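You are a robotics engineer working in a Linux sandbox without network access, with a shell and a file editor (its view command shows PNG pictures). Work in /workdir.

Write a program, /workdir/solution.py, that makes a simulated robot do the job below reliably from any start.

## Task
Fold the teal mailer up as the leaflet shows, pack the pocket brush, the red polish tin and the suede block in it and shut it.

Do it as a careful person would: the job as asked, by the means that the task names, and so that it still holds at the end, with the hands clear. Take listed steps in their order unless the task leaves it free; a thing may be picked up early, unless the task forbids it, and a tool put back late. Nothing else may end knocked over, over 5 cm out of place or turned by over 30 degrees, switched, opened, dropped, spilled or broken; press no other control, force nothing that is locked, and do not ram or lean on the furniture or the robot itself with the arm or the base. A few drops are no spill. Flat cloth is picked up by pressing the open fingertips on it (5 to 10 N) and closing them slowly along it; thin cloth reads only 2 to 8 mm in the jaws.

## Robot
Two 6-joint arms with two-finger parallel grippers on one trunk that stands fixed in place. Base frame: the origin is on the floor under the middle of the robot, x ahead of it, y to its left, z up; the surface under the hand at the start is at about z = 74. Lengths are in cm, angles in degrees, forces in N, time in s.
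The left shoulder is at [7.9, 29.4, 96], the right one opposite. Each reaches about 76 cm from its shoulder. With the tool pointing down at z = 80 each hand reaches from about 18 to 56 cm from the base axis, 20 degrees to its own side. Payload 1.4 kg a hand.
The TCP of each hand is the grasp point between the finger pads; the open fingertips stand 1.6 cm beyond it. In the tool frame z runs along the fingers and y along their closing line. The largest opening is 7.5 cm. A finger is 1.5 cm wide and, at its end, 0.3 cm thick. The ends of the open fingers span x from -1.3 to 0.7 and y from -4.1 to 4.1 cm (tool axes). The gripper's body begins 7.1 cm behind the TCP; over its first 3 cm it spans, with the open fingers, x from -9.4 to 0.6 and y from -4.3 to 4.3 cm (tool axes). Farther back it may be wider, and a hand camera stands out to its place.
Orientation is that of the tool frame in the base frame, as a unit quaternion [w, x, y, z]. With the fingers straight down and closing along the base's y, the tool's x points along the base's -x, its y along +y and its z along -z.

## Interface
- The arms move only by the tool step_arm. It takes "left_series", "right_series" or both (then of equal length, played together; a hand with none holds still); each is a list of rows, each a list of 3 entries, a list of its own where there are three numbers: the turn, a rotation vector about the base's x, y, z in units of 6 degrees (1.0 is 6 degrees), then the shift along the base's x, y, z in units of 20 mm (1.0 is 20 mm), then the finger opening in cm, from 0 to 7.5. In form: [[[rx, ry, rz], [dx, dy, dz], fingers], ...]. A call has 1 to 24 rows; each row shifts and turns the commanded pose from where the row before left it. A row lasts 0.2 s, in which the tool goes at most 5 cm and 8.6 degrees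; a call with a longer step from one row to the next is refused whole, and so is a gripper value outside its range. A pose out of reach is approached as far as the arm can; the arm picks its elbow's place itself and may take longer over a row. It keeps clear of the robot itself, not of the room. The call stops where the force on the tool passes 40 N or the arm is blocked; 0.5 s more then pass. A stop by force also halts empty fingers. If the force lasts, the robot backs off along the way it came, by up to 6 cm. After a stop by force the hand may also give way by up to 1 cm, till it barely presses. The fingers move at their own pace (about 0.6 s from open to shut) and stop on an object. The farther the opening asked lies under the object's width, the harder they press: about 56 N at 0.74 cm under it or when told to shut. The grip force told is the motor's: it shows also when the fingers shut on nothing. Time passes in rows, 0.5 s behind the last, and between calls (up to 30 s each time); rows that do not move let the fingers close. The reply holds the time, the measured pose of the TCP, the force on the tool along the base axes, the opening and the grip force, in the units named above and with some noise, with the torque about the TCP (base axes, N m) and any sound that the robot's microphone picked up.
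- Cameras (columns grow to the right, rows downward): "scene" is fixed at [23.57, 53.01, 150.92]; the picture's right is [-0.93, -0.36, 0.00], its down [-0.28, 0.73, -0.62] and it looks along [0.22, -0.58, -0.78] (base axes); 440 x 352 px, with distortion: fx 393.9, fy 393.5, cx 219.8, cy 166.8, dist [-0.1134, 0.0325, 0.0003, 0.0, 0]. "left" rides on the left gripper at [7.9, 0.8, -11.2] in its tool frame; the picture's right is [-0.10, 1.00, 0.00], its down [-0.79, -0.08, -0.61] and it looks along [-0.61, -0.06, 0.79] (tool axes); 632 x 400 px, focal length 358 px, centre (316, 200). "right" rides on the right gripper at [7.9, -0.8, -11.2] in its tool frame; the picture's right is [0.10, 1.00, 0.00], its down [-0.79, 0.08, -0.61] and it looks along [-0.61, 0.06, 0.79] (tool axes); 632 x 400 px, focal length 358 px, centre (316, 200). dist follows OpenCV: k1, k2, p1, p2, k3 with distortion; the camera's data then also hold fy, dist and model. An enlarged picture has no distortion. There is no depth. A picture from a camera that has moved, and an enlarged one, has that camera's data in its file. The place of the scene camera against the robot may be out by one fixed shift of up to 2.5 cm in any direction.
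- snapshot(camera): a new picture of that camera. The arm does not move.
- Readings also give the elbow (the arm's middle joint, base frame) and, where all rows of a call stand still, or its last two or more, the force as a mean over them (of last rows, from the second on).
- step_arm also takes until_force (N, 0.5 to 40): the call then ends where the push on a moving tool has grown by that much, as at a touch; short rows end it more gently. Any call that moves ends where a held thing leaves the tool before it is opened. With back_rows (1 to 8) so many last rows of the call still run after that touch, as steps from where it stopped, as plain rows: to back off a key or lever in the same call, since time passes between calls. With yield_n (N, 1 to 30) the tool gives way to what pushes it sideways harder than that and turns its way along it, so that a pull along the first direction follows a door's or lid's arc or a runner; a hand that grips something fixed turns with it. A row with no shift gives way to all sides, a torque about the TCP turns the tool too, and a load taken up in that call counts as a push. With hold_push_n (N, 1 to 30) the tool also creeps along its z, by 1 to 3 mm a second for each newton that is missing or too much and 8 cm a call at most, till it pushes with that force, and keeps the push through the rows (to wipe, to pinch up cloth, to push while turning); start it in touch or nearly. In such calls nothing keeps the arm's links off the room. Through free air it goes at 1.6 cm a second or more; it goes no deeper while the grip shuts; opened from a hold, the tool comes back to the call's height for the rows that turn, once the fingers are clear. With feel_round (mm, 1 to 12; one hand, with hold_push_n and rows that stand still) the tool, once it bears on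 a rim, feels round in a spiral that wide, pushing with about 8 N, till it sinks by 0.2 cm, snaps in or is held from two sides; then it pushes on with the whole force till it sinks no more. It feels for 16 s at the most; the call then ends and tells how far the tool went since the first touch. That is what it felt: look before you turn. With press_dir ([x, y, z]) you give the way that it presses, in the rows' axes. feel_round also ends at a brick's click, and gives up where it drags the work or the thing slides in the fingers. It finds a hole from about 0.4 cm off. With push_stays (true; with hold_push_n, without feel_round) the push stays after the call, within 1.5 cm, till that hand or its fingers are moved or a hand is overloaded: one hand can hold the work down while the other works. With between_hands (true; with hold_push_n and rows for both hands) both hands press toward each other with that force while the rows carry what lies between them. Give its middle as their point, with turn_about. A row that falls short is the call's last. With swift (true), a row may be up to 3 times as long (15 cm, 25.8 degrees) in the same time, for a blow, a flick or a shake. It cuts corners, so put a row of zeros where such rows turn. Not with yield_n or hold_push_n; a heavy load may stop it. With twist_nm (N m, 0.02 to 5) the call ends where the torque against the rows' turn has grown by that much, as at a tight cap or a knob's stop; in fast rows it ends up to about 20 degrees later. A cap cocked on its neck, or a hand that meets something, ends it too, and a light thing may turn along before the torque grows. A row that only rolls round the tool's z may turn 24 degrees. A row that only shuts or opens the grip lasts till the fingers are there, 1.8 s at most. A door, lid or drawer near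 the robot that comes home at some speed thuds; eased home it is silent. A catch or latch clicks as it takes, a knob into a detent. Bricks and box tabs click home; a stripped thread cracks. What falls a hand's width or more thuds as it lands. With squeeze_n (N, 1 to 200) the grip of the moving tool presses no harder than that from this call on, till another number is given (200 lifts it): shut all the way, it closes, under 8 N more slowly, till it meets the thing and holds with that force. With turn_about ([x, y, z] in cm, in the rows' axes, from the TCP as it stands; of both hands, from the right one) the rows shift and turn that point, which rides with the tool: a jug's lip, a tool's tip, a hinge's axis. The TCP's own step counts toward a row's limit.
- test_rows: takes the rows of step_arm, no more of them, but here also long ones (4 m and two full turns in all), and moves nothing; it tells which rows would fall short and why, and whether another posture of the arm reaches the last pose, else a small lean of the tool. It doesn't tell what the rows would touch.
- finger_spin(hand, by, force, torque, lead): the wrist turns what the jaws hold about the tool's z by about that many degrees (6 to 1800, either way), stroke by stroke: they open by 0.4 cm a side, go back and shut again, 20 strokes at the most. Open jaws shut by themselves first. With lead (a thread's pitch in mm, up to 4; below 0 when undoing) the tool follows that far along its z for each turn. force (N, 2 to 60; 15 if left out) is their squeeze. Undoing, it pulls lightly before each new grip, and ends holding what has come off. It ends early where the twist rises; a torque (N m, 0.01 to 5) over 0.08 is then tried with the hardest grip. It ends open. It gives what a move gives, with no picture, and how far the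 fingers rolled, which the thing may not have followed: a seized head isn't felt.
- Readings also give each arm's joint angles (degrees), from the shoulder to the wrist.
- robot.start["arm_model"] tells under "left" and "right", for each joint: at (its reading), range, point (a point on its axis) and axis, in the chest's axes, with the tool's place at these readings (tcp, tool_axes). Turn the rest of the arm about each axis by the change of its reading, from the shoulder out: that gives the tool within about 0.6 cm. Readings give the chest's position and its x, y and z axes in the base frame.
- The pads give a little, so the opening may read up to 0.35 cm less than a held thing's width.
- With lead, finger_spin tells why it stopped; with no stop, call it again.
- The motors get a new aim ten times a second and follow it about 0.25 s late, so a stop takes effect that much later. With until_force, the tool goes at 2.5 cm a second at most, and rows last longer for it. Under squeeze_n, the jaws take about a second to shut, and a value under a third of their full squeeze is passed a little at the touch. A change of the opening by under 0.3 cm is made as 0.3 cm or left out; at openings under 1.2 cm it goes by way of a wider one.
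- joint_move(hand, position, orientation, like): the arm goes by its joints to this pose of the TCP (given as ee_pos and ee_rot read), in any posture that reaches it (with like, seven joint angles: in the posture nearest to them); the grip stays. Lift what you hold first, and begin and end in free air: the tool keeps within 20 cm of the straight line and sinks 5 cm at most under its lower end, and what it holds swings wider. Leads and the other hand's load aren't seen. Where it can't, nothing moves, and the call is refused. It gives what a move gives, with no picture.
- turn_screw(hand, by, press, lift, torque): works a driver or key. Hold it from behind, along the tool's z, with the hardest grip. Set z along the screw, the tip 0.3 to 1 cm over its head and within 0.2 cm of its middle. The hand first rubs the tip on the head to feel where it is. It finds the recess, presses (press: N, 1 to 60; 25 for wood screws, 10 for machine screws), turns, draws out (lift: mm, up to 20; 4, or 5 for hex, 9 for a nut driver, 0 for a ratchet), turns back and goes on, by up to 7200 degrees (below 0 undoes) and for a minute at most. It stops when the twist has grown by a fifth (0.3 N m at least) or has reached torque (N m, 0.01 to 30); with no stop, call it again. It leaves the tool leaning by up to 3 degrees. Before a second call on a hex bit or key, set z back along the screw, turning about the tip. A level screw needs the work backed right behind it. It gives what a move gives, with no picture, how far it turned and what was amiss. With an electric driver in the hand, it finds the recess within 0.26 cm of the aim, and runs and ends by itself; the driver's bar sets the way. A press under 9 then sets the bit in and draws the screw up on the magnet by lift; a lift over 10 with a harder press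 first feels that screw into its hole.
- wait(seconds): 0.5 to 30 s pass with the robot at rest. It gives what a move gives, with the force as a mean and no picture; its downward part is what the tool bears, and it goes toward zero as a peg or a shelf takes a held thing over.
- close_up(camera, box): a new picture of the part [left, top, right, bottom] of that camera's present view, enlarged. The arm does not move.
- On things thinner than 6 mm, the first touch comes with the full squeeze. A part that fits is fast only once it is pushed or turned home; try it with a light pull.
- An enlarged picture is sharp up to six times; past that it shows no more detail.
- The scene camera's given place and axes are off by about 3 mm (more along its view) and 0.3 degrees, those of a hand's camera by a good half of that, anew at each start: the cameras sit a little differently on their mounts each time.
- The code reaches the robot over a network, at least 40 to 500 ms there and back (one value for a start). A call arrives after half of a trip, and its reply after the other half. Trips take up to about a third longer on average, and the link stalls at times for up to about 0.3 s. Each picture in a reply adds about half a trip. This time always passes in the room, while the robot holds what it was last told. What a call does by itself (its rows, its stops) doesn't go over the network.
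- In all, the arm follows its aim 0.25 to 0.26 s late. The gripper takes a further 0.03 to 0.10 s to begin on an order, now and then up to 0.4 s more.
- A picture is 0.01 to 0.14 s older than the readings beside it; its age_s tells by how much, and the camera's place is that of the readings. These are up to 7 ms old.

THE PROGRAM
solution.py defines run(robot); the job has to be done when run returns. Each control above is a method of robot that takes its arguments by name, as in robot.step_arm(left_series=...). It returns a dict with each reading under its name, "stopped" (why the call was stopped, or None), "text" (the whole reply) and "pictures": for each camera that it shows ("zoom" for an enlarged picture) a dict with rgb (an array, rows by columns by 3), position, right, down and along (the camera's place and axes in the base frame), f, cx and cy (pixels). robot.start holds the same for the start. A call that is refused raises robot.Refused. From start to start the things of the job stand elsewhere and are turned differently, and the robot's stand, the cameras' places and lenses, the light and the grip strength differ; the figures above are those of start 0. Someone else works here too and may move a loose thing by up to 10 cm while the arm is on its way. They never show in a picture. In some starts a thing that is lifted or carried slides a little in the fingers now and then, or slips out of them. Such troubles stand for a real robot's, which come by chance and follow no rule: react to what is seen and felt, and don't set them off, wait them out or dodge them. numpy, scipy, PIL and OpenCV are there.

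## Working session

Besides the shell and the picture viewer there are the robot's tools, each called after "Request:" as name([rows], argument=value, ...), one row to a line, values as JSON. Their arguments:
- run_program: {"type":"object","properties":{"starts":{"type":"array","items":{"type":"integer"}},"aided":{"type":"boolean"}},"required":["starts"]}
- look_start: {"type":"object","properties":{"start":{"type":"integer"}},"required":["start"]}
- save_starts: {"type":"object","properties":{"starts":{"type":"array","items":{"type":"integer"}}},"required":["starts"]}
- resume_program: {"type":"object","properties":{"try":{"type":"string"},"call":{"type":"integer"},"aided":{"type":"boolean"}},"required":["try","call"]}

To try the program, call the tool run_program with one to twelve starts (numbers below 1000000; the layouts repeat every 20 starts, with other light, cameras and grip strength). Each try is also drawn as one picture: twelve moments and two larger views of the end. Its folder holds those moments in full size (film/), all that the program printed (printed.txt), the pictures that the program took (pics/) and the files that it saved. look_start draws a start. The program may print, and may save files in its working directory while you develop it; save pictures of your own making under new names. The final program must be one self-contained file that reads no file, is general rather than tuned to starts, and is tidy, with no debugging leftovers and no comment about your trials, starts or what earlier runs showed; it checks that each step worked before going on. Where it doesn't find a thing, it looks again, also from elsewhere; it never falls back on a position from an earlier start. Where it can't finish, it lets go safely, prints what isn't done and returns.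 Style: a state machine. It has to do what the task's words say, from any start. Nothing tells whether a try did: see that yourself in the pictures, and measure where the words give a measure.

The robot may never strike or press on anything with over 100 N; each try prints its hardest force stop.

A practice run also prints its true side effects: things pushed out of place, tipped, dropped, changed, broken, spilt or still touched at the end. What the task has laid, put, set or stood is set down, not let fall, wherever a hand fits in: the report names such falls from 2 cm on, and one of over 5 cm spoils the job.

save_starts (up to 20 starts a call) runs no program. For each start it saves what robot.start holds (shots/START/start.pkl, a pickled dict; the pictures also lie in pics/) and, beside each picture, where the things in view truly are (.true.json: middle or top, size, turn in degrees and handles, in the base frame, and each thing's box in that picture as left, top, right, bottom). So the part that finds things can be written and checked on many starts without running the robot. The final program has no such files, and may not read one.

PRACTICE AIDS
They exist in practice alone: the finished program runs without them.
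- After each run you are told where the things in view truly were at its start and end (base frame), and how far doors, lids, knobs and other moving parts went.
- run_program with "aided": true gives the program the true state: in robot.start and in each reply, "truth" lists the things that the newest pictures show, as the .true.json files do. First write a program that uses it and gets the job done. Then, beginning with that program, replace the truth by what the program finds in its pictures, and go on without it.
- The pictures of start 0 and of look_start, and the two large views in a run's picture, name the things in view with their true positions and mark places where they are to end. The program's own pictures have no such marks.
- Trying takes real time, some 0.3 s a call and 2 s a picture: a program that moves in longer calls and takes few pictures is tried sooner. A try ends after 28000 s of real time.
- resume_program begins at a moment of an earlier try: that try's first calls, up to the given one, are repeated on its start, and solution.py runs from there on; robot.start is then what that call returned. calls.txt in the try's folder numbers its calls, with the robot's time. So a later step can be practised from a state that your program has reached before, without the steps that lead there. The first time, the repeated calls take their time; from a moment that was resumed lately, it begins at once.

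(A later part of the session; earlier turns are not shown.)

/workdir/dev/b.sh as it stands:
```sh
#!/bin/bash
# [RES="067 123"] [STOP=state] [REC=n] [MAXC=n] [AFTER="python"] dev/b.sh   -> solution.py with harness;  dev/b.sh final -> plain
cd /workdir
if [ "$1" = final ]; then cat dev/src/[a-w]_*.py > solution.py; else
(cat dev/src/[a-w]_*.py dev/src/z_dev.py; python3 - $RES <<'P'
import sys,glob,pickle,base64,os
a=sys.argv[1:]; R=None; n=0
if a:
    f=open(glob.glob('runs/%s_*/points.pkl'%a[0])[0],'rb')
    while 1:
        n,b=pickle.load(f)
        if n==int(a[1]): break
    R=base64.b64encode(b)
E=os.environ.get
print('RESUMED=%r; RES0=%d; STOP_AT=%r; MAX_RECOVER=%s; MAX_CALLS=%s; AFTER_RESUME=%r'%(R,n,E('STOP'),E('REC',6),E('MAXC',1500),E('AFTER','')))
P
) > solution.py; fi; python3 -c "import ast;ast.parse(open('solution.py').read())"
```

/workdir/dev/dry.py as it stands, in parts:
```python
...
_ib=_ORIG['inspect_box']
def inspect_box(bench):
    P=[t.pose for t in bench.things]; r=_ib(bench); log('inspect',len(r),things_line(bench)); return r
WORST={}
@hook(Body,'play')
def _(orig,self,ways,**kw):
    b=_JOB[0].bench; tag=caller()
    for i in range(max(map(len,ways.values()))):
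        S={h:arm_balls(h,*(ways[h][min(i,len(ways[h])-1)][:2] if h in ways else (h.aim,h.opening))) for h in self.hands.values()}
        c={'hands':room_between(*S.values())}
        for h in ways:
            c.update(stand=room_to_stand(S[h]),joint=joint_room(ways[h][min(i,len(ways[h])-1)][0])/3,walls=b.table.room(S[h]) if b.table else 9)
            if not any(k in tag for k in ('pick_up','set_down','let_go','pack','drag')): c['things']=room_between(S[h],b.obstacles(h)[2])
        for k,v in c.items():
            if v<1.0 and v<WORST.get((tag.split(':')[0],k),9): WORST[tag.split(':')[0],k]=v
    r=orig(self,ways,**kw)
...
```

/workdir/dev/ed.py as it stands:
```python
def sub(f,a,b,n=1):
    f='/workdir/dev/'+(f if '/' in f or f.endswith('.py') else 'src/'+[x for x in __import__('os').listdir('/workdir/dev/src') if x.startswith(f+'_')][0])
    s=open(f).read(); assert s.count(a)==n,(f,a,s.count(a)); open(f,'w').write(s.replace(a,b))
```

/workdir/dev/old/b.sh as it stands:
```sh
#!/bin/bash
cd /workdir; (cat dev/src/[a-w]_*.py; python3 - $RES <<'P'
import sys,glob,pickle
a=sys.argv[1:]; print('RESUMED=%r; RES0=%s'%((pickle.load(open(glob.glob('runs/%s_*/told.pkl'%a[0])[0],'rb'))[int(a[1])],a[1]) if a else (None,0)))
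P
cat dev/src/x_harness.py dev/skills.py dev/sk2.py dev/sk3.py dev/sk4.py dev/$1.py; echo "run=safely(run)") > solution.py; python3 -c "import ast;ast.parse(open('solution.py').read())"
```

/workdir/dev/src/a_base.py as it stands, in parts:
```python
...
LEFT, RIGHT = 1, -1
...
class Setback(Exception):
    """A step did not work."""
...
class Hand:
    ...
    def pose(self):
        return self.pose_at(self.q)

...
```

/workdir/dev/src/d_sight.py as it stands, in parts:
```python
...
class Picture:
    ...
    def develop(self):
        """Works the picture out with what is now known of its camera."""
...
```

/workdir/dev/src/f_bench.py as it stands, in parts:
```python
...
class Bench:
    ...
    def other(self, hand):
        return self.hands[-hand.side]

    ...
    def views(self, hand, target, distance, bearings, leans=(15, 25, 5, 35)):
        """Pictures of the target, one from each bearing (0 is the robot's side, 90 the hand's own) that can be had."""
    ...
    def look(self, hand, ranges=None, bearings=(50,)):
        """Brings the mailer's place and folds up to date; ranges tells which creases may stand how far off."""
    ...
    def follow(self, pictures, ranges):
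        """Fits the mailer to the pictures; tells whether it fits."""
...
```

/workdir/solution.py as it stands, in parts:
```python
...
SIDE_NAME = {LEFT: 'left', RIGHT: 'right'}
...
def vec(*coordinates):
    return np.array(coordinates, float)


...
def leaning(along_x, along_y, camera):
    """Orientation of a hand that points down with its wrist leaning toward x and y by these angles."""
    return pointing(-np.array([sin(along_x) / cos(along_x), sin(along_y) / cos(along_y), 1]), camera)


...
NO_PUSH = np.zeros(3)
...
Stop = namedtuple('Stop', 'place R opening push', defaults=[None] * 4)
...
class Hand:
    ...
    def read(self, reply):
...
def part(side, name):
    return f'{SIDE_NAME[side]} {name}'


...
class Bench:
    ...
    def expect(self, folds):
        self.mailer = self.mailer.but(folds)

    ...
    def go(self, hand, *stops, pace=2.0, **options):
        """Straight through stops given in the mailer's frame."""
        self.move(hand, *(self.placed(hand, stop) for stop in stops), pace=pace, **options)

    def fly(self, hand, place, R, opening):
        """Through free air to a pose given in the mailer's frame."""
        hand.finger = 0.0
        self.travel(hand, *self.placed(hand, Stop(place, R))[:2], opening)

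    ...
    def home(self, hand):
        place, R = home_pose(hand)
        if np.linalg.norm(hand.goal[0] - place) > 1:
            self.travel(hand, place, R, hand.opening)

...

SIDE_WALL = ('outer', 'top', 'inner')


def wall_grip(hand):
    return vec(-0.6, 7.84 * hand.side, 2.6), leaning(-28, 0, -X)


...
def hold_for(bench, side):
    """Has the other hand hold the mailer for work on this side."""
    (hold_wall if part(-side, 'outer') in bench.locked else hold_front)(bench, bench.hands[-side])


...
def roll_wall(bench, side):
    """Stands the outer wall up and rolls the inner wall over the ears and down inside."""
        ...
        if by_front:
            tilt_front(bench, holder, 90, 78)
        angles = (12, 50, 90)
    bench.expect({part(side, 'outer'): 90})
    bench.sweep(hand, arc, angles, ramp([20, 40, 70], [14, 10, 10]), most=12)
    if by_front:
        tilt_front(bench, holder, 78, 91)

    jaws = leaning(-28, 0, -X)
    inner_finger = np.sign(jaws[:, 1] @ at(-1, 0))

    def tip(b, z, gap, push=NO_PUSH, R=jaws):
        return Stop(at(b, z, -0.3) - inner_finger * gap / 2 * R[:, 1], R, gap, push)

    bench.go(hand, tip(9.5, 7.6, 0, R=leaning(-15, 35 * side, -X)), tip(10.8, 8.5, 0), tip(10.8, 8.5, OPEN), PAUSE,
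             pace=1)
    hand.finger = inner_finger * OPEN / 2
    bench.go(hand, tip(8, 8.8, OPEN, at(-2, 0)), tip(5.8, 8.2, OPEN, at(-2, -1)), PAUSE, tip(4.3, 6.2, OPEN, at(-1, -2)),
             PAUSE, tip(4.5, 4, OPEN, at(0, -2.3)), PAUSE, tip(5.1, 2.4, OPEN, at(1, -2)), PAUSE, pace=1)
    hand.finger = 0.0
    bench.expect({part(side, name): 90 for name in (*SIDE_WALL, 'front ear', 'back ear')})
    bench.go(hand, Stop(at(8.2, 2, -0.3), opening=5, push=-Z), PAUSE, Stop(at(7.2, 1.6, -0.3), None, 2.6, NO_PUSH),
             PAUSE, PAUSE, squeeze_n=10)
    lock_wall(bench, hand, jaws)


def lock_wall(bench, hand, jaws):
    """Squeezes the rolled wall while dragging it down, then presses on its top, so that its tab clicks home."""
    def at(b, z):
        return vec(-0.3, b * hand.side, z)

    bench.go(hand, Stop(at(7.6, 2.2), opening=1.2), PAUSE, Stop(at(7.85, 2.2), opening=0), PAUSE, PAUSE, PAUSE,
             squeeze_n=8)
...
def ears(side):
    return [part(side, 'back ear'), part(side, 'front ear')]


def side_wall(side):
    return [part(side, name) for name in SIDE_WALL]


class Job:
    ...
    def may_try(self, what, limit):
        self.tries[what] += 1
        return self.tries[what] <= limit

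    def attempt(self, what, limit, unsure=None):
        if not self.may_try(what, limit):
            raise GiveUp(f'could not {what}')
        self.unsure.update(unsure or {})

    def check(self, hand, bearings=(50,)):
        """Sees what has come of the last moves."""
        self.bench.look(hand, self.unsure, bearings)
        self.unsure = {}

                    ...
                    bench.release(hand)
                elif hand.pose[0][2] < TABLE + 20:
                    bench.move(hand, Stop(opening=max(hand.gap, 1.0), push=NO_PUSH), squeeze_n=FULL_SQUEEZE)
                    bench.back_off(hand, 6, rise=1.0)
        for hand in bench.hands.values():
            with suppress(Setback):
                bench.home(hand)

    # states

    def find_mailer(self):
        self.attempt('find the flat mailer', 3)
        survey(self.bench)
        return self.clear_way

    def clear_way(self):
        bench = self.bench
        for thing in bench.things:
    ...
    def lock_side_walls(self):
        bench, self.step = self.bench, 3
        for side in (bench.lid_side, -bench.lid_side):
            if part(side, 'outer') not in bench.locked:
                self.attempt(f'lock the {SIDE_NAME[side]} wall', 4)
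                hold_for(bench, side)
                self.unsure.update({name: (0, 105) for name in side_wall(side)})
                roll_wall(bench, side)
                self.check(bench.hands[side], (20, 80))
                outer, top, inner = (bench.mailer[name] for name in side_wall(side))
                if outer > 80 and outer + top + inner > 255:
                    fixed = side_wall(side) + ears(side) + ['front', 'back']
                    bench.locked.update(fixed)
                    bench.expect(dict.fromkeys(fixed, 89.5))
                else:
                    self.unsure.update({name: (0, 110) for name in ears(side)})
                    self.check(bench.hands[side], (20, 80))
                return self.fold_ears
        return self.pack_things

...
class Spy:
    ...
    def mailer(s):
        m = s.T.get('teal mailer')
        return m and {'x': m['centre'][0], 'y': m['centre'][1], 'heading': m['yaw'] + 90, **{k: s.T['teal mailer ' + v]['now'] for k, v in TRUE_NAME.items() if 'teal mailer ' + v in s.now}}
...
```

View /workdir/view/a.png

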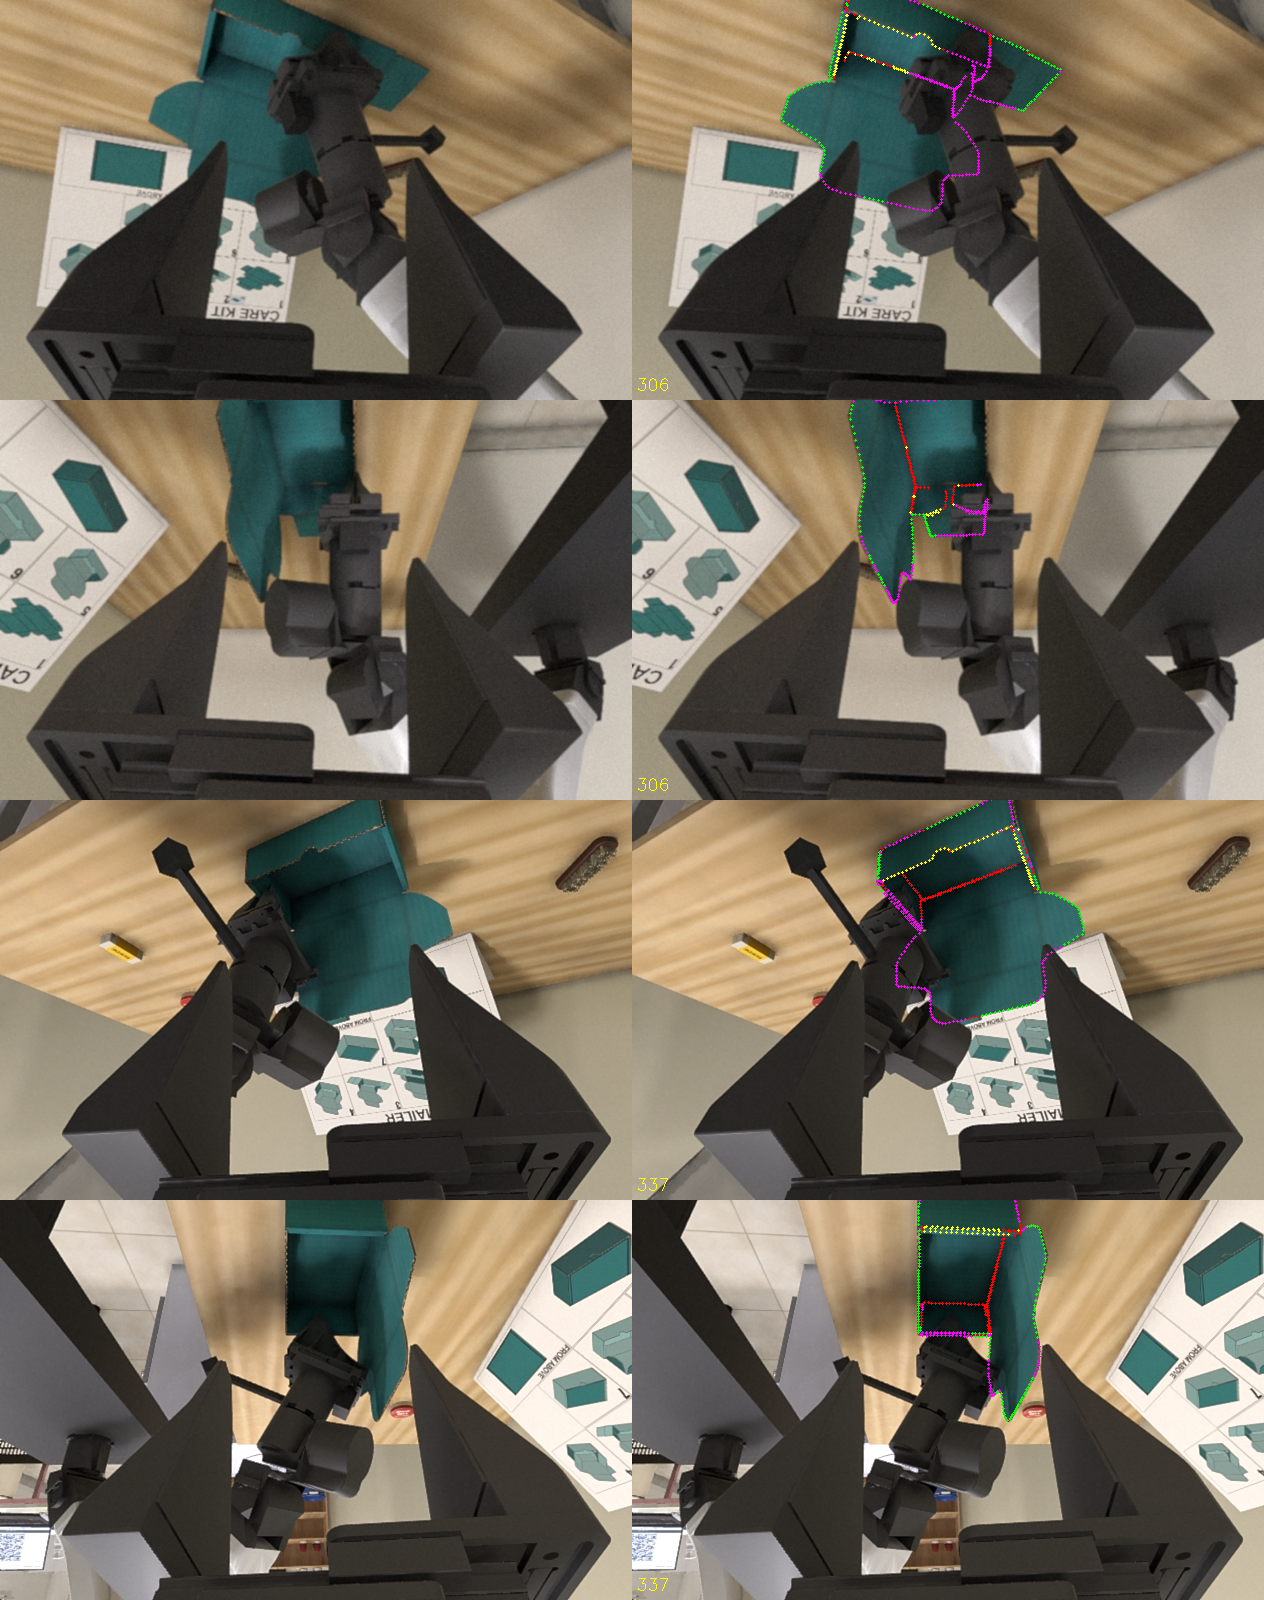

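```bash
cd /workdir; cat > /tmp/e.py <<'E'
exec(open('/workdir/dev/ed.py').read())
sub('h', '''    bench.go(hand, Stop(at(8.2, 2, -0.3), opening=5, push=-Z), PAUSE, Stop(at(7.2, 1.6, -0.3), None, 2.6, NO_PUSH),
             PAUSE, PAUSE, squeeze_n=10)
    lock_wall(bench, hand, jaws)


def lock_wall(bench, hand, jaws):
    """Squeezes the rolled wall while dragging it down, then presses on its top, so that its tab clicks home."""
    def at(b, z):
        return vec(-0.3, b * hand.side, z)

    bench.go(''', '''    bench.go(hand, Stop(at(8.2, 2, -0.3), opening=5, push=-Z), PAUSE, squeeze_n=10)


def straddle_wall(bench, side):
    """Brings the open fingers down on both sides of a wall that is rolled but not yet locked."""
    hand, place = bench.hands[side], vec(-0.3, 7.2 * side, 1.6)
    bench.fly(hand, place - 8 * WALL_JAWS[:, 2], WALL_JAWS, 5)
    bench.go(hand, Stop(place), pace=1)


def lock_wall(bench, side):
    """Squeezes the rolled wall while dragging it down, then presses on its top, so that its tab clicks home."""
    def at(b, z):
        return vec(-0.3, b * side, z)

    hand, jaws = bench.hands[side], WALL_JAWS
    bench.go(hand, Stop(at(7.2, 1.6), None, 2.6, NO_PUSH), PAUSE, PAUSE, squeeze_n=10)
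    bench.go(''')
sub('h', '''SIDE_WALL = ('outer', 'top', 'inner')
''', '''SIDE_WALL = ('outer', 'top', 'inner')
WALL_JAWS = leaning(-28, 0, -X)
''')
sub('h', "2.6), leaning(-28, 0, -X)", "2.6), WALL_JAWS")
sub('h', '''    jaws = leaning(-28, 0, -X)
    inner_finger = np.sign(jaws[:, 1] @ at(-1, 0))

    def tip(b, z, gap, push=NO_PUSH, R=jaws):''', '''    inner_finger = np.sign(WALL_JAWS[:, 1] @ at(-1, 0))

    def tip(b, z, gap, push=NO_PUSH, R=WALL_JAWS):''')
sub('k', '''            if part(side, 'outer') not in bench.locked:
                self.attempt(f'lock the {SIDE_NAME[side]} wall', 4)
                hold_for(bench, side)
                self.unsure.update({name: (0, 105) for name in side_wall(side)})
                roll_wall(bench, side)
                self.check(bench.hands[side], (20, 80))
                outer, top, inner = (bench.mailer[name] for name in side_wall(side))
                if outer > 80 and outer + top + inner > 255:
                    fixed = side_wall(side) + ears(side) + ['front', 'back']
                    bench.locked.update(fixed)
                    bench.expect(dict.fromkeys(fixed, 89.5))
                else:
                    self.unsure.update({name: (0, 110) for name in ears(side)})
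                    self.check(bench.hands[side], (20, 80))
                return self.fold_ears
''', '''            outer = part(side, 'outer')
            if outer in bench.locked:
                continue
            rolled = bench.mailer[outer] > 80
            if rolled and not self.may_try(f'press the {outer} wall home', 2):
                self.note_locked(side)
                continue
            self.attempt(f'lock the {SIDE_NAME[side]} wall', 6)
            hold_for(bench, side)
            clicks = bench.body.clicks
            self.unsure.update({name: (0, 105) for name in side_wall(side)})
            (straddle_wall if rolled else roll_wall)(bench, side)
            lock_wall(bench, side)
            if bench.body.clicks > clicks:
                self.note_locked(side)
            self.check(bench.hands[side], (20, 80))
            if bench.mailer[outer] < 80:
                self.unsure.update({name: (0, 110) for name in ears(side)})
                self.check(bench.hands[side], (20, 80))
            return self.fold_ears
''')
sub('k', '''    # states
''', '''    def note_locked(self, side):
        fixed = side_wall(side) + ears(side) + ['front', 'back']
        self.bench.locked.update(fixed)
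        self.bench.expect(dict.fromkeys(fixed, 89.5))
        self.unsure = {name: limits for name, limits in self.unsure.items() if name not in fixed}

    # states
''')
E
python3 /tmp/e.py; RES="069 341" AFTER="job.note_locked(1)" dev/b.sh; grep -n "hand.posture\|h.posture" solution.py | head -3
```

```text
306:            hand.read(self.robot.joint_move(hand=hand.name, position=hand.told[0].tolist(), like=hand.posture,
```

Request:
resume_program(try="069_start9", call=341, aided=true)

```text
start 9: the program ran to its end; ended at 1116 s after 241 calls; force stops 1, the hardest at 40 N; side effects: none; picture: runs/070_start9/film.png
truly, at the start (base frame, cm): teal mailer middle [41.1, -4.5, 74.1], turned -112.0 degrees; pocket brush middle [53.4, 19.4, 75.0], turned -10.0 degrees; teal mailer inside top [41.5, -4.6, 74.2], turned -112.0 degrees; red polish tin middle [65.1, -39.6, 74.9], turned 12.0 degrees; suede block middle [43.8, -28.6, 74.9], turned 52.0 degrees; teal mailer front wall middle [34.3, -1.7, 74.1], turned to 0.0 degrees (shut 90.0, open 0.0); teal mailer right inner wall middle [34.9, -19.5, 74.1], turned to -0.0 degrees (shut 90.0, open 0.0); teal mailer left front ear middle [38.2, 7.5, 74.1], turned to -0.0 degrees (shut 90.0, open 0.0); teal mailer right wall top middle [36.0, -17.0, 74.1], turned to -0.0 degrees (shut 90.0, open 0.0); teal mailer right outer wall middle [37.0, -14.4, 74.1], turned to -0.0 degrees (shut 90.0, open 0.0); teal mailer right front ear middle [30.6, -10.9, 74.1], turned to -0.0 degrees (shut 90.0, open 0.0); teal mailer right back ear middle [44.1, -16.4, 74.1], turned to 0.0 degrees (shut 90.0, open 0.0); teal mailer left outer wall middle [45.2, 5.4, 74.1], turned to -0.0 degrees (shut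 90.0, open 0.0); teal mailer left wall top middle [46.3, 8.0, 74.1], turned to -0.0 degrees (shut 90.0, open 0.0); teal mailer right lid wing middle [51.4, -18.6, 74.1], turned to 0.0 degrees (shut 90.0, open 0.0); teal mailer left inner wall middle [47.3, 10.6, 74.1], turned to -0.0 degrees (shut 90.0, open 0.0)
truly, at the end (base frame, cm): teal mailer middle [43.3, 0.3, 74.1], turned -91.0 degrees; pocket brush middle [43.4, 5.3, 75.2], turned 90.0 degrees; suede block middle [42.6, -1.1, 76.9], turned 88.0 degrees; teal mailer left lid wing middle [48.4, 9.4, 84.2], turned to -0.7 degrees (shut 90.0, open 0.0); teal mailer right lid wing middle [48.1, -8.9, 84.2], turned to 0.1 degrees (shut 90.0, open 0.0); teal mailer left wall top middle [43.4, 8.2, 79.3], turned to 95.2 degrees (shut 90.0, open 0.0); teal mailer right wall top middle [43.2, -7.6, 79.3], turned to 91.4 degrees (shut 90.0, open 0.0); teal mailer left outer wall middle [43.4, 8.4, 76.7], turned to 89.5 degrees (shut 90.0, open 0.0); teal mailer right outer wall middle [43.2, -7.8, 76.7], turned to 89.5 degrees (shut 90.0, open 0.0); teal mailer left inner wall middle [43.4, 7.9, 76.7], turned to 84.0 degrees (shut 90.0, open 0.0); teal mailer tuck flap middle [48.3, 0.2, 91.1], turned to 1.2 degrees (shut 90.0, open 0.0)
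truly, parts that move: teal mailer front wall turns from 90 (shut) to 0 (open) degrees: 0 at the start, 0 to 90.5 on the way, 89.4 at the end; teal mailer right inner wall turns from 90 (shut) to 0 (open) degrees: -0 at the start, -0 to 100.4 on the way, 87.8 at the end; teal mailer left front ear turns from 90 (shut) to 0 (open) degrees: -0 at the start, -0 to 166.1 on the way, 89.4 at the end; teal mailer right wall top turns from 90 (shut) to 0 (open) degrees: -0 at the start, -0 to 92.4 on the way, 91.4 at the end; teal mailer right outer wall turns from 90 (shut) to 0 (open) degrees: -0 at the start, -0 to 90.5 on the way, 89.5 at the end; teal mailer right front ear turns from 90 (shut) to 0 (open) degrees: -0 at the start, -0 to 169.7 on the way, 89.4 at the end; teal mailer right back ear turns from 90 (shut) to 0 (open) degrees: 0 at the start, -38 to 158.4 on the way, 89.4 at the end; teal mailer left outer wall turns from 90 (shut) to 0 (open) degrees: -0 at the start, -0 to 90.5 on the way, 89.5 at the end
```

```bash
cd /workdir; cat runs/070_start9/log.txt | cut -c1-220 | tail -100
```

```text
341 STATE fold_ears t=713 
341 STATE lock_side_walls t=713 
341 STATE pack_things t=713 
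348  saw inspect_box:6 [43.5 0.2 0.8] d[0.1 0.2 -0.2] LT=90(95) m84/0.80 0.3s
348  inspect_box tin[64.9 -39.7 16.9]d[-0.2 -0.1 0 ] brush[59.9 29.2 -24.1]d[0.4 0.1 6.9] block[45.1 -36.6 -1.2]d[-0.2 0.2 -1.2]
350  locate tin[65.5 -39.7 2.1]d[0.4 -0.1 0 ] brush[59.9 29.2 -24.1]d[0.4 0.1 6.9] block[45.1 -36.6 -1.2]d[-0.2 0.2 -1.2]
350  pick red polish tin right cost 0.7 lean 38 out 142 open 7.5
359  saw pack:12/look [43.3 -0.3 0.5] d[-0.1 -0.3 -0.5] LI=90(84) m70/0.95 0.0s
363  saw pack:18 [43.3 -0.3 0.2] d[-0.1 -0.3 -0.8] LT=90(95) LI=90(84) m39/0.92 0.0s
367 STATE pack_things t=765 
373  saw inspect_box:6 [43.4 0.3 0.8] d[0 0.3 -0.2] LT=90(95) m70/0.65 0.3s
373  inspect_box tin[43.6 -0.7 -0.7]*d[-0.1 0.2 0 ] brush[59.9 29.2 -24.1]d[0.4 0.1 6.9] block[45.1 -36.6 -1.2]d[-0.2 0.2 -1.2]
375  locate tin[43.6 -0.7 -0.7]*d[-0.1 0.2 0 ] brush[60.2 29 145.6]d[0.7 -0.1 -3.4] block[45.1 -36.6 -1.2]d[-0.2 0.2 -1.2]
375  pick pocket brush left cost 0.5 lean 38 out 146 open 5.6
384  saw pack:12/look [43.4 0.3 0.9] d[0 0.3 -0.1] LT=90(95) LI=90(84) m51/0.77 0.2s
388  saw pack:18 [43.4 0.3 1 ] d[0 0.3 0 ] LT=90(95) LI=90(84) m42/0.84 0.2s
392 STATE pack_things t=810 
398  saw inspect_box:6 [43.4 0.5 -1.4] d[0.1 0.2 -0.4] LT=90(95) m95/0.88 0.1s
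398  inspect_box tin[43.5 -0.5 -1 ]*d[0 0.1 0 ] brush[43.3 5.5 177.1]*d[-0.1 0.2 -2.9] block[45.1 -36.6 -1.2]d[-0.2 0.2 -1.2]
400  locate tin[43.5 -0.5 -1 ]*d[0 0.1 0 ] brush[43.3 5.5 177.1]*d[-0.1 0.2 -2.9] block[45.4 -36.9 -1.3]d[0.1 -0.1 -1.3]
400  pick suede block right cost 0.5 lean 38 out 179 open 5.2
409  saw pack:12/look [43.2 0 -1.4] d[-0.1 -0.3 -0.4] LI=90(84) m69/0.95 0.0s
413  saw pack:18 [43.2 0 -1.8] d[-0.1 -0.3 -0.8] LT=90(95) LI=90(84) m37/0.90 0.0s
417 STATE pack_things t=857 
423  saw inspect_box:6 [43.3 0.6 -1.3] d[0 0.3 -0.3] LT=90(95) m76/0.71 0.3s
423  inspect_box tin[43.5 -0.5 -1 ]d[-0.1 0 0 ] brush[43.2 5.4 172.5]*d[-0.2 0.1 -7.5] block[42.5 -1.1 -1.9]*d[-0.1 0 0.1]
444  locate tin? brush[43.2 5.4 172.5]*d[-0.2 0.1 -7.5] block[42.5 -1.1 -1.9]*d[-0.1 0 0.1]
444 SETBACK the red polish tin is not in sight ['pack_things', 'locate']
444 STATE pack_things t=899 upset
450  saw recover:7/check [43.3 0.4 -1.4] d[0 0.1 -0.4] LT=90(95) m142/0.89 0.0s
456  saw inspect_box:6 [43.3 0.6 -1.2] d[0 0.3 -0.2] LT=90(95) m74/0.65 0.3s
456  inspect_box tin? brush[43.1 5.6 -179.7]*d[-0.3 0.3 0.3] block[42.5 -1 1.4]*d[-0.1 0.1 3.4]
472  locate tin? brush[43.1 5.6 -179.7]*d[-0.3 0.3 0.3] block[42.5 -1 1.4]*d[-0.1 0.1 3.4]
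472 SETBACK the red polish tin is not in sight ['pack_things', 'locate']
472 STATE pack_things t=944 upset
478  saw recover:7/check [43.3 0.2 -1.1] d[0 -0.1 -0.1] LT=90(95) LI=90(84) m146/0.86 0.1s
483  saw inspect_box:6 [43.4 0.6 -1.2] d[0.1 0.3 -0.2] LT=90(95) m82/0.71 0.2s
483  inspect_box tin? brush[43.2 5.7 177.8]*d[-0.2 0.4 -2.2] block[42.5 -1 -4.4]*d[-0.1 0.1 -2.4]
499  locate tin? brush[43.2 5.7 177.8]*d[-0.2 0.4 -2.2] block[42.5 -1 -4.4]*d[-0.1 0.1 -2.4]
499 SETBACK the red polish tin is not in sight ['pack_things', 'locate']
499 STATE pack_things t=984 upset
505  saw recover:7/check [43.4 0.4 -1.5] d[0.1 0.1 -0.5] LT=90(95) m141/0.88 0.0s
511  saw inspect_box:6 [43.3 0.6 -1.2] d[0 0.3 -0.2] LT=90(95) m74/0.65 0.2s
511  inspect_box tin? brush[43.2 5.7 179 ]*d[-0.2 0.4 -1 ] block[42.4 -1 0.8]*d[-0.2 0.1 2.8]
527  locate tin? brush[43.2 5.7 179 ]*d[-0.2 0.4 -1 ] block[42.4 -1 0.8]*d[-0.2 0.1 2.8]
527 SETBACK the red polish tin is not in sight ['pack_things', 'locate']
527 STATE pack_things t=1029 upset
533  saw recover:7/check [43.3 0.2 -1.2] d[0 -0.1 -0.2] LT=90(95) LI=90(84) m146/0.87 0.1s
538  saw inspect_box:6 [43.3 0.6 -1.2] d[0 0.3 -0.2]  m82/0.70 0.2s
538  inspect_box tin? brush[43.2 5.7 179.3]*d[-0.2 0.4 -0.7] block[42.5 -1 -4.3]*d[-0.1 0.1 -2.3]
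554  locate tin? brush[43.2 5.7 179.3]*d[-0.2 0.4 -0.7] block[42.5 -1 -4.3]*d[-0.1 0.1 -2.3]
554 SETBACK the red polish tin is not in sight ['pack_things', 'locate']
554 STATE pack_things t=1069 upset
560  saw recover:7/check [43.4 0.4 -1.4] d[0.1 0.1 -0.4] LT=90(95) m142/0.97 0.1s
566  saw inspect_box:6 [43.3 0.6 -1.2] d[0 0.3 -0.2] LT=90(95) m77/0.70 0.2s
566  inspect_box tin? brush[43.3 5.7 178.3]*d[-0.1 0.4 -1.7] block[42.4 -0.9 0.8]*d[-0.2 0.2 2.8]
582  locate tin? brush[43.3 5.7 178.3]*d[-0.1 0.4 -1.7] block[42.4 -0.9 0.8]*d[-0.2 0.2 2.8]
582 SETBACK the red polish tin is not in sight ['pack_things', 'locate']
```

```bash
cd /workdir; cat > /tmp/e.py <<'E'
exec(open('/workdir/dev/ed.py').read())
sub('i', '''def inspect_box(bench):
    """Looks into the box from both sides and notes which things lie well in it; returns the pictures."""
    pictures = []
    for hand in bench.hands.values():
        bench.home(bench.other(hand))
        pictures += itertools.islice(bench.views(hand, bench.mailer.at(2 * Z), 31, (70, 40), (0, 10, 20)), 1)
    if not (pictures and bench.follow(pictures, {})):
        bench.look(bench.hands[LEFT])
        raise Setback('the box has been moved')
    bench.packed = []
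    for thing in bench.things:
        if not thing.pose or np.linalg.norm(thing.pose[0] - bench.mailer.place) > 20:
            continue
''', '''def views_into_box(bench):
    """A picture from each side; each hand's calibration is shifted so that both see the box at one place."""
    pictures, places = [], []
    for hand in bench.hands.values():
        bench.home(bench.other(hand))
        for picture in itertools.islice(bench.views(hand, bench.mailer.at(2 * Z), 31, (70, 40), (0, 10, 20)), 1):
            if bench.follow([picture], {}):
                pictures.append(picture)
                places.append(bench.mailer.place)
    if not pictures or np.linalg.norm(places[0] - places[-1]) > 1.8:
        raise Setback('the box has been moved')
    for picture, place in zip(pictures, places):
        picture.camera.hand.errors[6:9] += np.mean(places, axis=0) - place
        picture.develop()
    bench.follow(pictures, {})
    return pictures


def inspect_box(bench):
    """Notes which things lie well in the box; returns the pictures."""
    pictures = views_into_box(bench)
    bench.packed = [thing for thing in bench.packed if any(
        np.linalg.norm(other.pose[0] - thing.pose[0] - 1.8 * Z) < 1.6 for other in bench.things if other.pose)]
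    for thing in bench.things:
        if thing in bench.packed or not thing.pose or np.linalg.norm(thing.pose[0] - bench.mailer.place) > 20:
            continue
''')
sub('i', '''    """Notes which things lie well in the box; returns the pictures."""''', '''    """Notes which things lie well in the box, and returns the pictures; what lies under another thing stays noted."""''')
E
python3 /tmp/e.py; RES="069 341" AFTER="job.note_locked(1)" REC=3 dev/b.sh; sed -n 1,130p dev/src/e_find.py
```

```text
# ---------------------------------------------------------------- finding the blank, calibrating the arms

BLANK_SPREADS = {'x': 4.0, 'y': 4.0, 'z': 2.0, 'heading': 8.0, 'roll': 4.0, 'pitch': 4.0}
ERROR_SPREADS = np.array([1, 1, 1, 3, 3, 3, 1, 0.3, 0.3, 0.5, 0.5, 0.5, 0.15, 0.15, 0.15])
SIGHTING_SLACK = np.array([0.1, 0.1, 0.08, 0.15, 0.15, 0.15])

# How the flat blank seemed to lie (values as in BLANK_SPREADS) to a camera believed to be at eye and axes.
Sighting = namedtuple('Sighting', 'camera q eye axes values weights')


def flat_fit(picture, blank):
    """The blank as this one picture shows it, with the information on its pose, or None."""
    blank = aligned(picture, aligned(picture, blank, (-9, -6, -3, 0, 3, 6, 9)), (0,))
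    blank, information = refined([picture], blank, BLANK_SPREADS, (24, 16, 10, 6, 4, 3))
    length, share = match([picture], blank)
    return (blank, information) if length > 25 and share > 0.75 else None


def find_blank(pictures):
    """The flat blank, wherever it lies in the pictures, or None."""
    def largest_patch(picture):
        _, _, sizes, middles = cv2.connectedComponentsWithStats(np.uint8(picture.teal))
        return max(zip(sizes[1:, cv2.CC_STAT_AREA], map(tuple, middles[1:])), default=(0, (0, 0)))

    found = []
    for picture in sorted(pictures, key=largest_patch)[-4:]:
        x, y, _ = picture.ground(np.array(largest_patch(picture)[1]))
        guesses = [Mailer({'x': x - 4 * cos(heading), 'y': y - 4 * sin(heading), 'heading': heading})
                   for heading in range(0, 360, 30)]
        for turns in ((-10, 0, 10), (-5, 0, 5), (-5, 0, 5)):
            guesses = [aligned(picture, guess, turns) for guess in guesses]
        for guess in sorted(guesses, key=lambda guess: agreement(picture, guess))[-3:]:
            fit = flat_fit(picture, guess)
            if fit:
                found.append((match([picture], fit[0])[0], {name: fit[0][name] for name in ('x', 'y', 'heading')}))
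    return Mailer(max(found, key=lambda entry: entry[0])[1]) if found else None


def sightings(pictures, blank):
    found = []
    for picture in pictures:
        fit = flat_fit(picture, blank)
        if fit:
            spread = np.linalg.inv(fit[1]) + np.diag(SIGHTING_SLACK ** 2)
            found.append(Sighting(picture.camera, picture.q, picture.eye, picture.axes,
                                  np.array([fit[0][name] for name in BLANK_SPREADS]),
                                  np.linalg.inv(np.linalg.cholesky(spread))))
    return found


def calibrate(hands, series):
    """Sets the hands' errors from series of sightings, each of the blank lying still.

    Returns the blank of the last series and the share of its sightings that agree.
    """
    def miss(sighting, errors, blank):
        eye, axes = sighting.camera.pose_at(sighting.q, errors)
        carry = sighting.axes @ axes.T
        place = sighting.eye + carry @ (np.array([*blank[:2], TABLE]) - eye) - TABLE * Z
        R = carry @ turn(blank[2] * Z)
        roll, pitch = np.degrees([-R[1, 2], R[0, 2]])
        off = np.array([*place, bearing((turn([-roll, -pitch, 0]) @ R)[:, 0]), roll, pitch]) - sighting.values
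        off[3] = wrapped(off[3])
        return sighting.weights @ off

    def misses(values):
        errors = dict(zip(hands, values[:30].reshape(2, 15)))
        return np.array([miss(sighting, errors[sighting.camera.hand], blank)
                         for group, blank in zip(series, values[30:].reshape(-1, 3)) for sighting in group])

    values = np.concatenate([hand.errors for hand in hands] + [group[0].values[[0, 1, 3]] for group in series])
    trust = 1.0
    for _ in range(4):
        values = least_squares(lambda v: np.append(misses(v) * trust, v[:30] / np.tile(ERROR_SPREADS, 2)), values,
                               method='lm', ftol=1e-3).x
        sizes = np.linalg.norm(misses(values), axis=1, keepdims=True)
        trust = 1 / np.sqrt(1 + (sizes / 4) ** 2)
    for hand, errors in zip(hands, values[:30].reshape(2, 15)):
        hand.errors = errors
    return Mailer(dict(zip(('x', 'y', 'heading'), values[-3:]))), (sizes[-len(series[-1]):] < 6).mean()


# ---------------------------------------------------------------- the things to pack, and the table

def closed(mask):
    return cv2.morphologyEx(np.uint8(mask), cv2.MORPH_CLOSE, np.ones((7, 7)))


def covered_share(row_sums, pixels):
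    """Mean of an image within the hull of the pixels, from the image's running sums along its rows."""
    corners = hull(pixels)
    steps = np.roll(corners, -1, axis=0) - corners
    rows = corners[:, 1].min() + np.ptp(corners[:, 1]) * np.linspace(0.02, 0.98, 25)
    shares = (rows[:, None] - corners[:, 1]) / (steps[:, 1] + 1e-6)
    crossings = np.where(abs(shares - 0.5) <= 0.501, corners[:, 0] + shares * steps[:, 0], np.nan)
    left, right = np.nanmin(crossings, axis=1), np.nanmax(crossings, axis=1)
    before, after = (map_coordinates(row_sums, [rows + 1, x + 0.5], order=1, mode='nearest') for x in (left, right))
    return (after - before).sum() / (right - left).sum()


class Thing:
    """A thing to pack. Its own x runs along its length; its place is its middle."""

    def __init__(self, name, size, rounding, colour, coloured_size, top_share=(1, 1)):
        self.name, self.size, self.colour = name, np.array(size), colour
        self.round = size[0] == size[1]
        self.corners = np.array([(np.sign(cos(angle)) * (size[0] / 2 - rounding) + rounding * cos(angle),
                                  np.sign(sin(angle)) * (size[1] / 2 - rounding) + rounding * sin(angle), z)
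                                 for angle in np.arange(7.5, 360, 15) for z in (-size[2] / 2, size[2] / 2)])
        self.corners[1::2, :2] *= top_share
        self.coloured = self.corners * coloured_size / size + (size[2] - coloured_size[2]) / 2 * Z
        self.surface = np.vstack([self.corners, self.corners[::3] * [0.4, 1, 1]])
        self.pose = None

    def lying(self, x, y, heading, height=0.0):
        return np.array([x, y, TABLE + height + self.size[2] / 2]), turn(heading * Z)

    def points(self, pose=None):
        place, R = pose or self.pose
        return place + self.surface @ R.T

    def shows_in(self, pictures, mailer):
        return np.mean([self.judge(picture, mailer)(self.pose) for picture in pictures]) > 0.3

    def judge(self, picture, mailer=None, place=None):
        """A function that tells how much of the thing the picture confirms at a pose (1 is all of it)."""
        hidden = picture.screened(mailer, self.pose[0] if place is None else place) if mailer else picture.hidden
        masks = closed(getattr(picture, self.colour)), closed(~(picture.wood | picture.teal | picture.hidden))
```

Request:
resume_program(try="069_start9", call=341, aided=true)

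```text
start 9: the program ran to its end; ended at 990 s after 139 calls; force stops 0; side effects: care box left side is still touched; ck brush is still touched; picture: runs/071_start9/film.png
truly, at the start (base frame, cm): teal mailer middle [41.1, -4.5, 74.1], turned -112.0 degrees; pocket brush middle [53.4, 19.4, 75.0], turned -10.0 degrees; teal mailer inside top [41.5, -4.6, 74.2], turned -112.0 degrees; red polish tin middle [65.1, -39.6, 74.9], turned 12.0 degrees; suede block middle [43.8, -28.6, 74.9], turned 52.0 degrees; teal mailer front wall middle [34.3, -1.7, 74.1], turned to 0.0 degrees (shut 90.0, open 0.0); teal mailer right inner wall middle [34.9, -19.5, 74.1], turned to -0.0 degrees (shut 90.0, open 0.0); teal mailer left front ear middle [38.2, 7.5, 74.1], turned to -0.0 degrees (shut 90.0, open 0.0); teal mailer right wall top middle [36.0, -17.0, 74.1], turned to -0.0 degrees (shut 90.0, open 0.0); teal mailer right outer wall middle [37.0, -14.4, 74.1], turned to -0.0 degrees (shut 90.0, open 0.0); teal mailer right front ear middle [30.6, -10.9, 74.1], turned to -0.0 degrees (shut 90.0, open 0.0); teal mailer right back ear middle [44.1, -16.4, 74.1], turned to 0.0 degrees (shut 90.0, open 0.0); teal mailer left outer wall middle [45.2, 5.4, 74.1], turned to -0.0 degrees (shut 90.0, open 0.0); teal mailer left wall top middle [46.3, 8.0, 74.1], turned to -0.0 degrees (shut 90.0, open 0.0); teal mailer right lid wing middle [51.4, -18.6, 74.1], turned to 0.0 degrees (shut 90.0, open 0.0); teal mailer left inner wall middle [47.3, 10.6, 74.1], turned to -0.0 degrees (shut 90.0, open 0.0)
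truly, at the end (base frame, cm): teal mailer middle [33.2, 1.2, 80.6], turned -129.0 degrees; pocket brush middle [37.6, 5.5, 82.0], turned 51.0 degrees; teal mailer inside top [33.5, 0.9, 80.7], turned -129.0 degrees; red polish tin middle [34.7, 0.2, 81.6], turned 12.0 degrees; suede block middle [45.3, -36.8, 74.9], turned 90.0 degrees; teal mailer left inner wall middle [37.9, 7.1, 83.5], turned to 87.9 degrees (shut 90.0, open 0.0); teal mailer left outer wall middle [38.2, 7.4, 83.5], turned to 89.5 degrees (shut 90.0, open 0.0); teal mailer left front ear middle [35.9, 9.0, 83.3], turned to 89.4 degrees (shut 90.0, open 0.0); teal mailer left wall top middle [38.0, 7.1, 86.0], turned to 92.8 degrees (shut 90.0, open 0.0); teal mailer back wall middle [36.9, -2.0, 83.1], turned to 89.7 degrees (shut 90.0, open 0.0); teal mailer front wall middle [29.3, 4.1, 83.2], turned to 89.4 degrees (shut 90.0, open 0.0); teal mailer left lid wing middle [42.6, 4.9, 90.9], turned to -0.7 degrees (shut 90.0, open 0.0); teal mailer lid middle [36.9, -2.3, 90.4], turned to -0.3 degrees (shut 90.0, open 0.0); teal mailer right inner wall middle [28.4, -4.8, 82.9], turned to 87.8 degrees (shut 90.0, open 0.0); teal mailer right outer wall middle [28.1, -5.2, 82.9], turned to 89.5 degrees (shut 90.0, open 0.0); teal mailer right front ear middle [26.0, -3.3, 82.8], turned to 89.4 degrees (shut 90.0, open 0.0)
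truly, parts that move: teal mailer front wall turns from 90 (shut) to 0 (open) degrees: 0 at the start, 0 to 89.4 on the way, 89.4 at the end; teal mailer right inner wall turns from 90 (shut) to 0 (open) degrees: -0 at the start, -0 to 88.1 on the way, 87.8 at the end; teal mailer left front ear turns from 90 (shut) to 0 (open) degrees: -0 at the start, -0 to 90 on the way, 89.4 at the end; teal mailer right wall top turns from 90 (shut) to 0 (open) degrees: -0 at the start, -0 to 92.4 on the way, 91.4 at the end; teal mailer right outer wall turns from 90 (shut) to 0 (open) degrees: -0 at the start, -0 to 90.5 on the way, 89.5 at the end; teal mailer right front ear turns from 90 (shut) to 0 (open) degrees: -0 at the start, -0 to 90 on the way, 89.4 at the end; teal mailer right back ear turns from 90 (shut) to 0 (open) degrees: 0 at the start, 0 to 90 on the way, 89.4 at the end; teal mailer left outer wall turns from 90 (shut) to 0 (open) degrees: -0 at the start, -0 to 90.5 on the way, 89.5 at the end
```

```bash
cd /workdir; cat runs/071_start9/log.txt | cut -c1-220 | tail -100
```

```text
341 STATE fold_ears t=713 
341 STATE lock_side_walls t=713 
341 STATE pack_things t=713 
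345  saw views_into_box:6 [43.5 -0.2 0.5] d[0.1 -0.2 -0.5] LT=90(95) LI=90(84) m46/0.88 0.0s
348  saw views_into_box:6 [43.5 0.3 0.7] d[0.1 0.3 -0.3] LT=90(95) m53/0.96 0.0s
348  saw views_into_box:14 [43.5 0 0.7] d[0.1 0 -0.3] LT=90(95) m99/0.92 0.1s
348  inspect_box tin[64.9 -39.7 16.9]d[-0.2 -0.1 0 ] brush[59.9 29.2 -24.1]d[0.4 0.1 6.9] block[45.1 -36.6 -1.2]d[-0.2 0.2 -1.2]
350  locate tin[65.4 -40 3.4]d[0.3 -0.4 0 ] brush[59.9 29.2 -24.1]d[0.4 0.1 6.9] block[45.1 -36.6 -1.2]d[-0.2 0.2 -1.2]
350  pick red polish tin right cost 0.7 lean 38 out 143 open 7.5
359  saw pack:12/look [43.3 -0.1 0.5] d[-0.1 -0.1 -0.5] LT=90(95) LI=90(84) m68/0.94 0.0s
363  saw pack:18 [43.3 -0.1 0.1] d[-0.1 -0.1 -0.9] LT=90(95) LI=90(84) m38/0.97 0.0s
367 STATE pack_things t=764 
370  saw views_into_box:6 [43.5 0 0.5] d[0.1 0 -0.5] LT=90(95) LI=90(84) m48/0.91 0.0s
373  saw views_into_box:6 [43.4 0.1 0.8] d[0 0.1 -0.2] LT=90(95) m52/0.98 0.0s
373  saw views_into_box:14 [43.4 0 0.7] d[0 0 -0.3] LT=90(95) m99/0.92 0.1s
373  inspect_box tin[43.6 -0.3 0.4]*d[-0.1 0 0 ] brush[59.9 29.2 -24.1]d[0.4 0.1 6.9] block[45.1 -36.6 -1.2]d[-0.2 0.2 -1.2]
375  locate tin[43.6 -0.3 0.4]*d[-0.1 0 0 ] brush[60.2 29.2 145.7]d[0.7 0.1 -3.3] block[45.1 -36.6 -1.2]d[-0.2 0.2 -1.2]
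375  pick pocket brush left cost 0.5 lean 38 out 146 open 5.6
384  saw pack:12/look [43.5 0.1 0.8] d[0.1 0.1 -0.2] LT=90(95) LI=90(84) m52/0.76 0.2s
388  saw pack:18 [43.5 0.1 0.9] d[0.1 0.1 -0.1] LT=90(95) LI=90(84) m42/0.83 0.2s
392 STATE pack_things t=809 
395  saw views_into_box:6 [43.6 0.2 0.6] d[0.1 0.2 -0.4] LT=90(95) LI=90(84) m47/0.90 0.0s
398  saw views_into_box:6 [43.5 0 0.6] d[0 0 -0.4] LT=90(95) m52/0.95 0.0s
398  saw views_into_box:14 [43.5 0.1 0.6] d[0 0.1 -0.4] LT=90(95) m98/0.92 0.1s
398  inspect_box tin[43.7 -0.3 0.6]*d[0 0.1 0 ] brush[42.9 4.8 176.6]d[-0.2 0.1 -4.4] block[45.1 -36.6 -1.2]d[-0.2 0.2 -1.2]
398  pick pocket brush right cost 6.7 lean 38 out 165 open 6.0
407  MISS pack:12/look [43.5 0.1 0.6] d[4 1.1 15.6] LT=90(95) m3/0.07 0.3s
407  MISS pack:12/look [43.5 0.1 0.6] d[4 1.1 15.6] LT=90(95) m3/0.07 0.2s
407 SETBACK the mailer does not look as it should ['pack_things', 'pack', 'look']
407 STATE pack_things t=845 upset
415 NOTE {'right hand out of reach, approached as far as the arm can': 'row 4 (row 4: the arm would meet the other arm; short by 1.7 cm and 0.0 degrees)'}
416 NOTE {'left hand out of reach, approached as far as the arm can': 'row 1 (row 1: the arm would meet the other arm; short by 2.0 cm and 7.0 degrees)'}
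418  anchor right False [-0.3 0 -0.8] [-0.5 0.6 0.2]
422  saw recover:7/check [39.6 -1.1 -15.8] d[0.1 0 -0.8] LT=90(94) m100/0.96 0.1s
425  anchor left False [0.1 -0.1 -0.1] [0.1 -0.1 0 ]
426  saw views_into_box:6 [39.3 -1 -15.8] d[-0.2 0.1 -0.8] LT=90(94) m54/0.96 0.0s
429  saw views_into_box:6 [39.4 -1.1 -15.7] d[-0.1 0 -0.7] LT=90(94) m66/0.78 0.2s
429  saw views_into_box:14 [39.4 -1 -15.8] d[-0.1 0.1 -0.8] LT=90(94) m120/0.86 0.1s
429  inspect_box tin[40.9 -1.2 -1.6]*d[-0.1 0 0 ] brush[41.2 4.7 -15.4]d[-0.2 0.1 -0.4] block[45.1 -36.6 -1.2]d[-0.2 0.2 -1.2]
429  pick pocket brush left cost 2.7 lean 38 out 153 open 6.0
439  MISS pack:12/look [39.4 -1 -15.8] d[3.4 -1.1 11.2] LT=90(94) m0/0.00 0.2s
441  MISS pack:12/look [39.4 -1 -15.8] d[3.3 -1.1 11.2] LT=90(94) m2/0.02 0.3s
443  MISS pack:12/look [39.4 -1 -15.8] d[3.3 -1 11.2] LT=90(94) m2/0.02 0.3s
445  MISS pack:12/look [39.4 -1 -15.8] d[3.3 -1 11.2] LT=90(94) m5/0.05 0.3s
445  MISS pack:12/look [39.4 -1 -15.8] d[3.3 -1 11.2] LT=90(94) m4/0.08 0.2s
445 SETBACK the mailer does not look as it should ['pack_things', 'pack', 'look']
445 STATE pack_things t=920 upset
459  saw recover:7/check [36 -0.3 -27.8] d[-0.1 0.1 -0.8]  m140/0.95 0.1s
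461  saw views_into_box:6 [35.9 -0.3 -28 ] d[-0.2 0.1 -1 ]  m53/0.99 0.0s
464  saw views_into_box:6 [36 -0.5 -27.9] d[-0.1 -0.1 -0.9]  m50/0.76 0.2s
464  saw views_into_box:14 [36 -0.4 -28.1] d[-0.1 0 -1.1]  m102/0.86 0.1s
464  inspect_box tin[36.9 -0.8 -29.3]*d[-0.1 0.1 0 ] brush[39.2 4.5 -27.9]d[-0.2 -0.1 -0.9] block[45.1 -36.6 -1.2]d[-0.2 0.2 -1.2]
464  pick pocket brush left cost 3.9 lean 38 out 140 open 6.0
474  MISS pack:12/look [36 -0.4 -28.1] d[2.9 -1.6 10.9]  m0/0.01 0.3s
476  MISS pack:12/look [36 -0.4 -28.1] d[2.9 -1.6 10.9]  m0/0.00 0.3s
478  MISS pack:12/look [36 -0.4 -28.1] d[2.8 -1.6 10.9]  m0/0.00 0.3s
480  MISS pack:12/look [36 -0.4 -28.1] d[2.8 -1.6 10.9]  m6/0.06 0.3s
480  MISS pack:12/look [36 -0.4 -28.1] d[2.8 -1.6 10.9]  m6/0.12 0.2s
480 SETBACK the mailer does not look as it should ['pack_things', 'pack', 'look']
```

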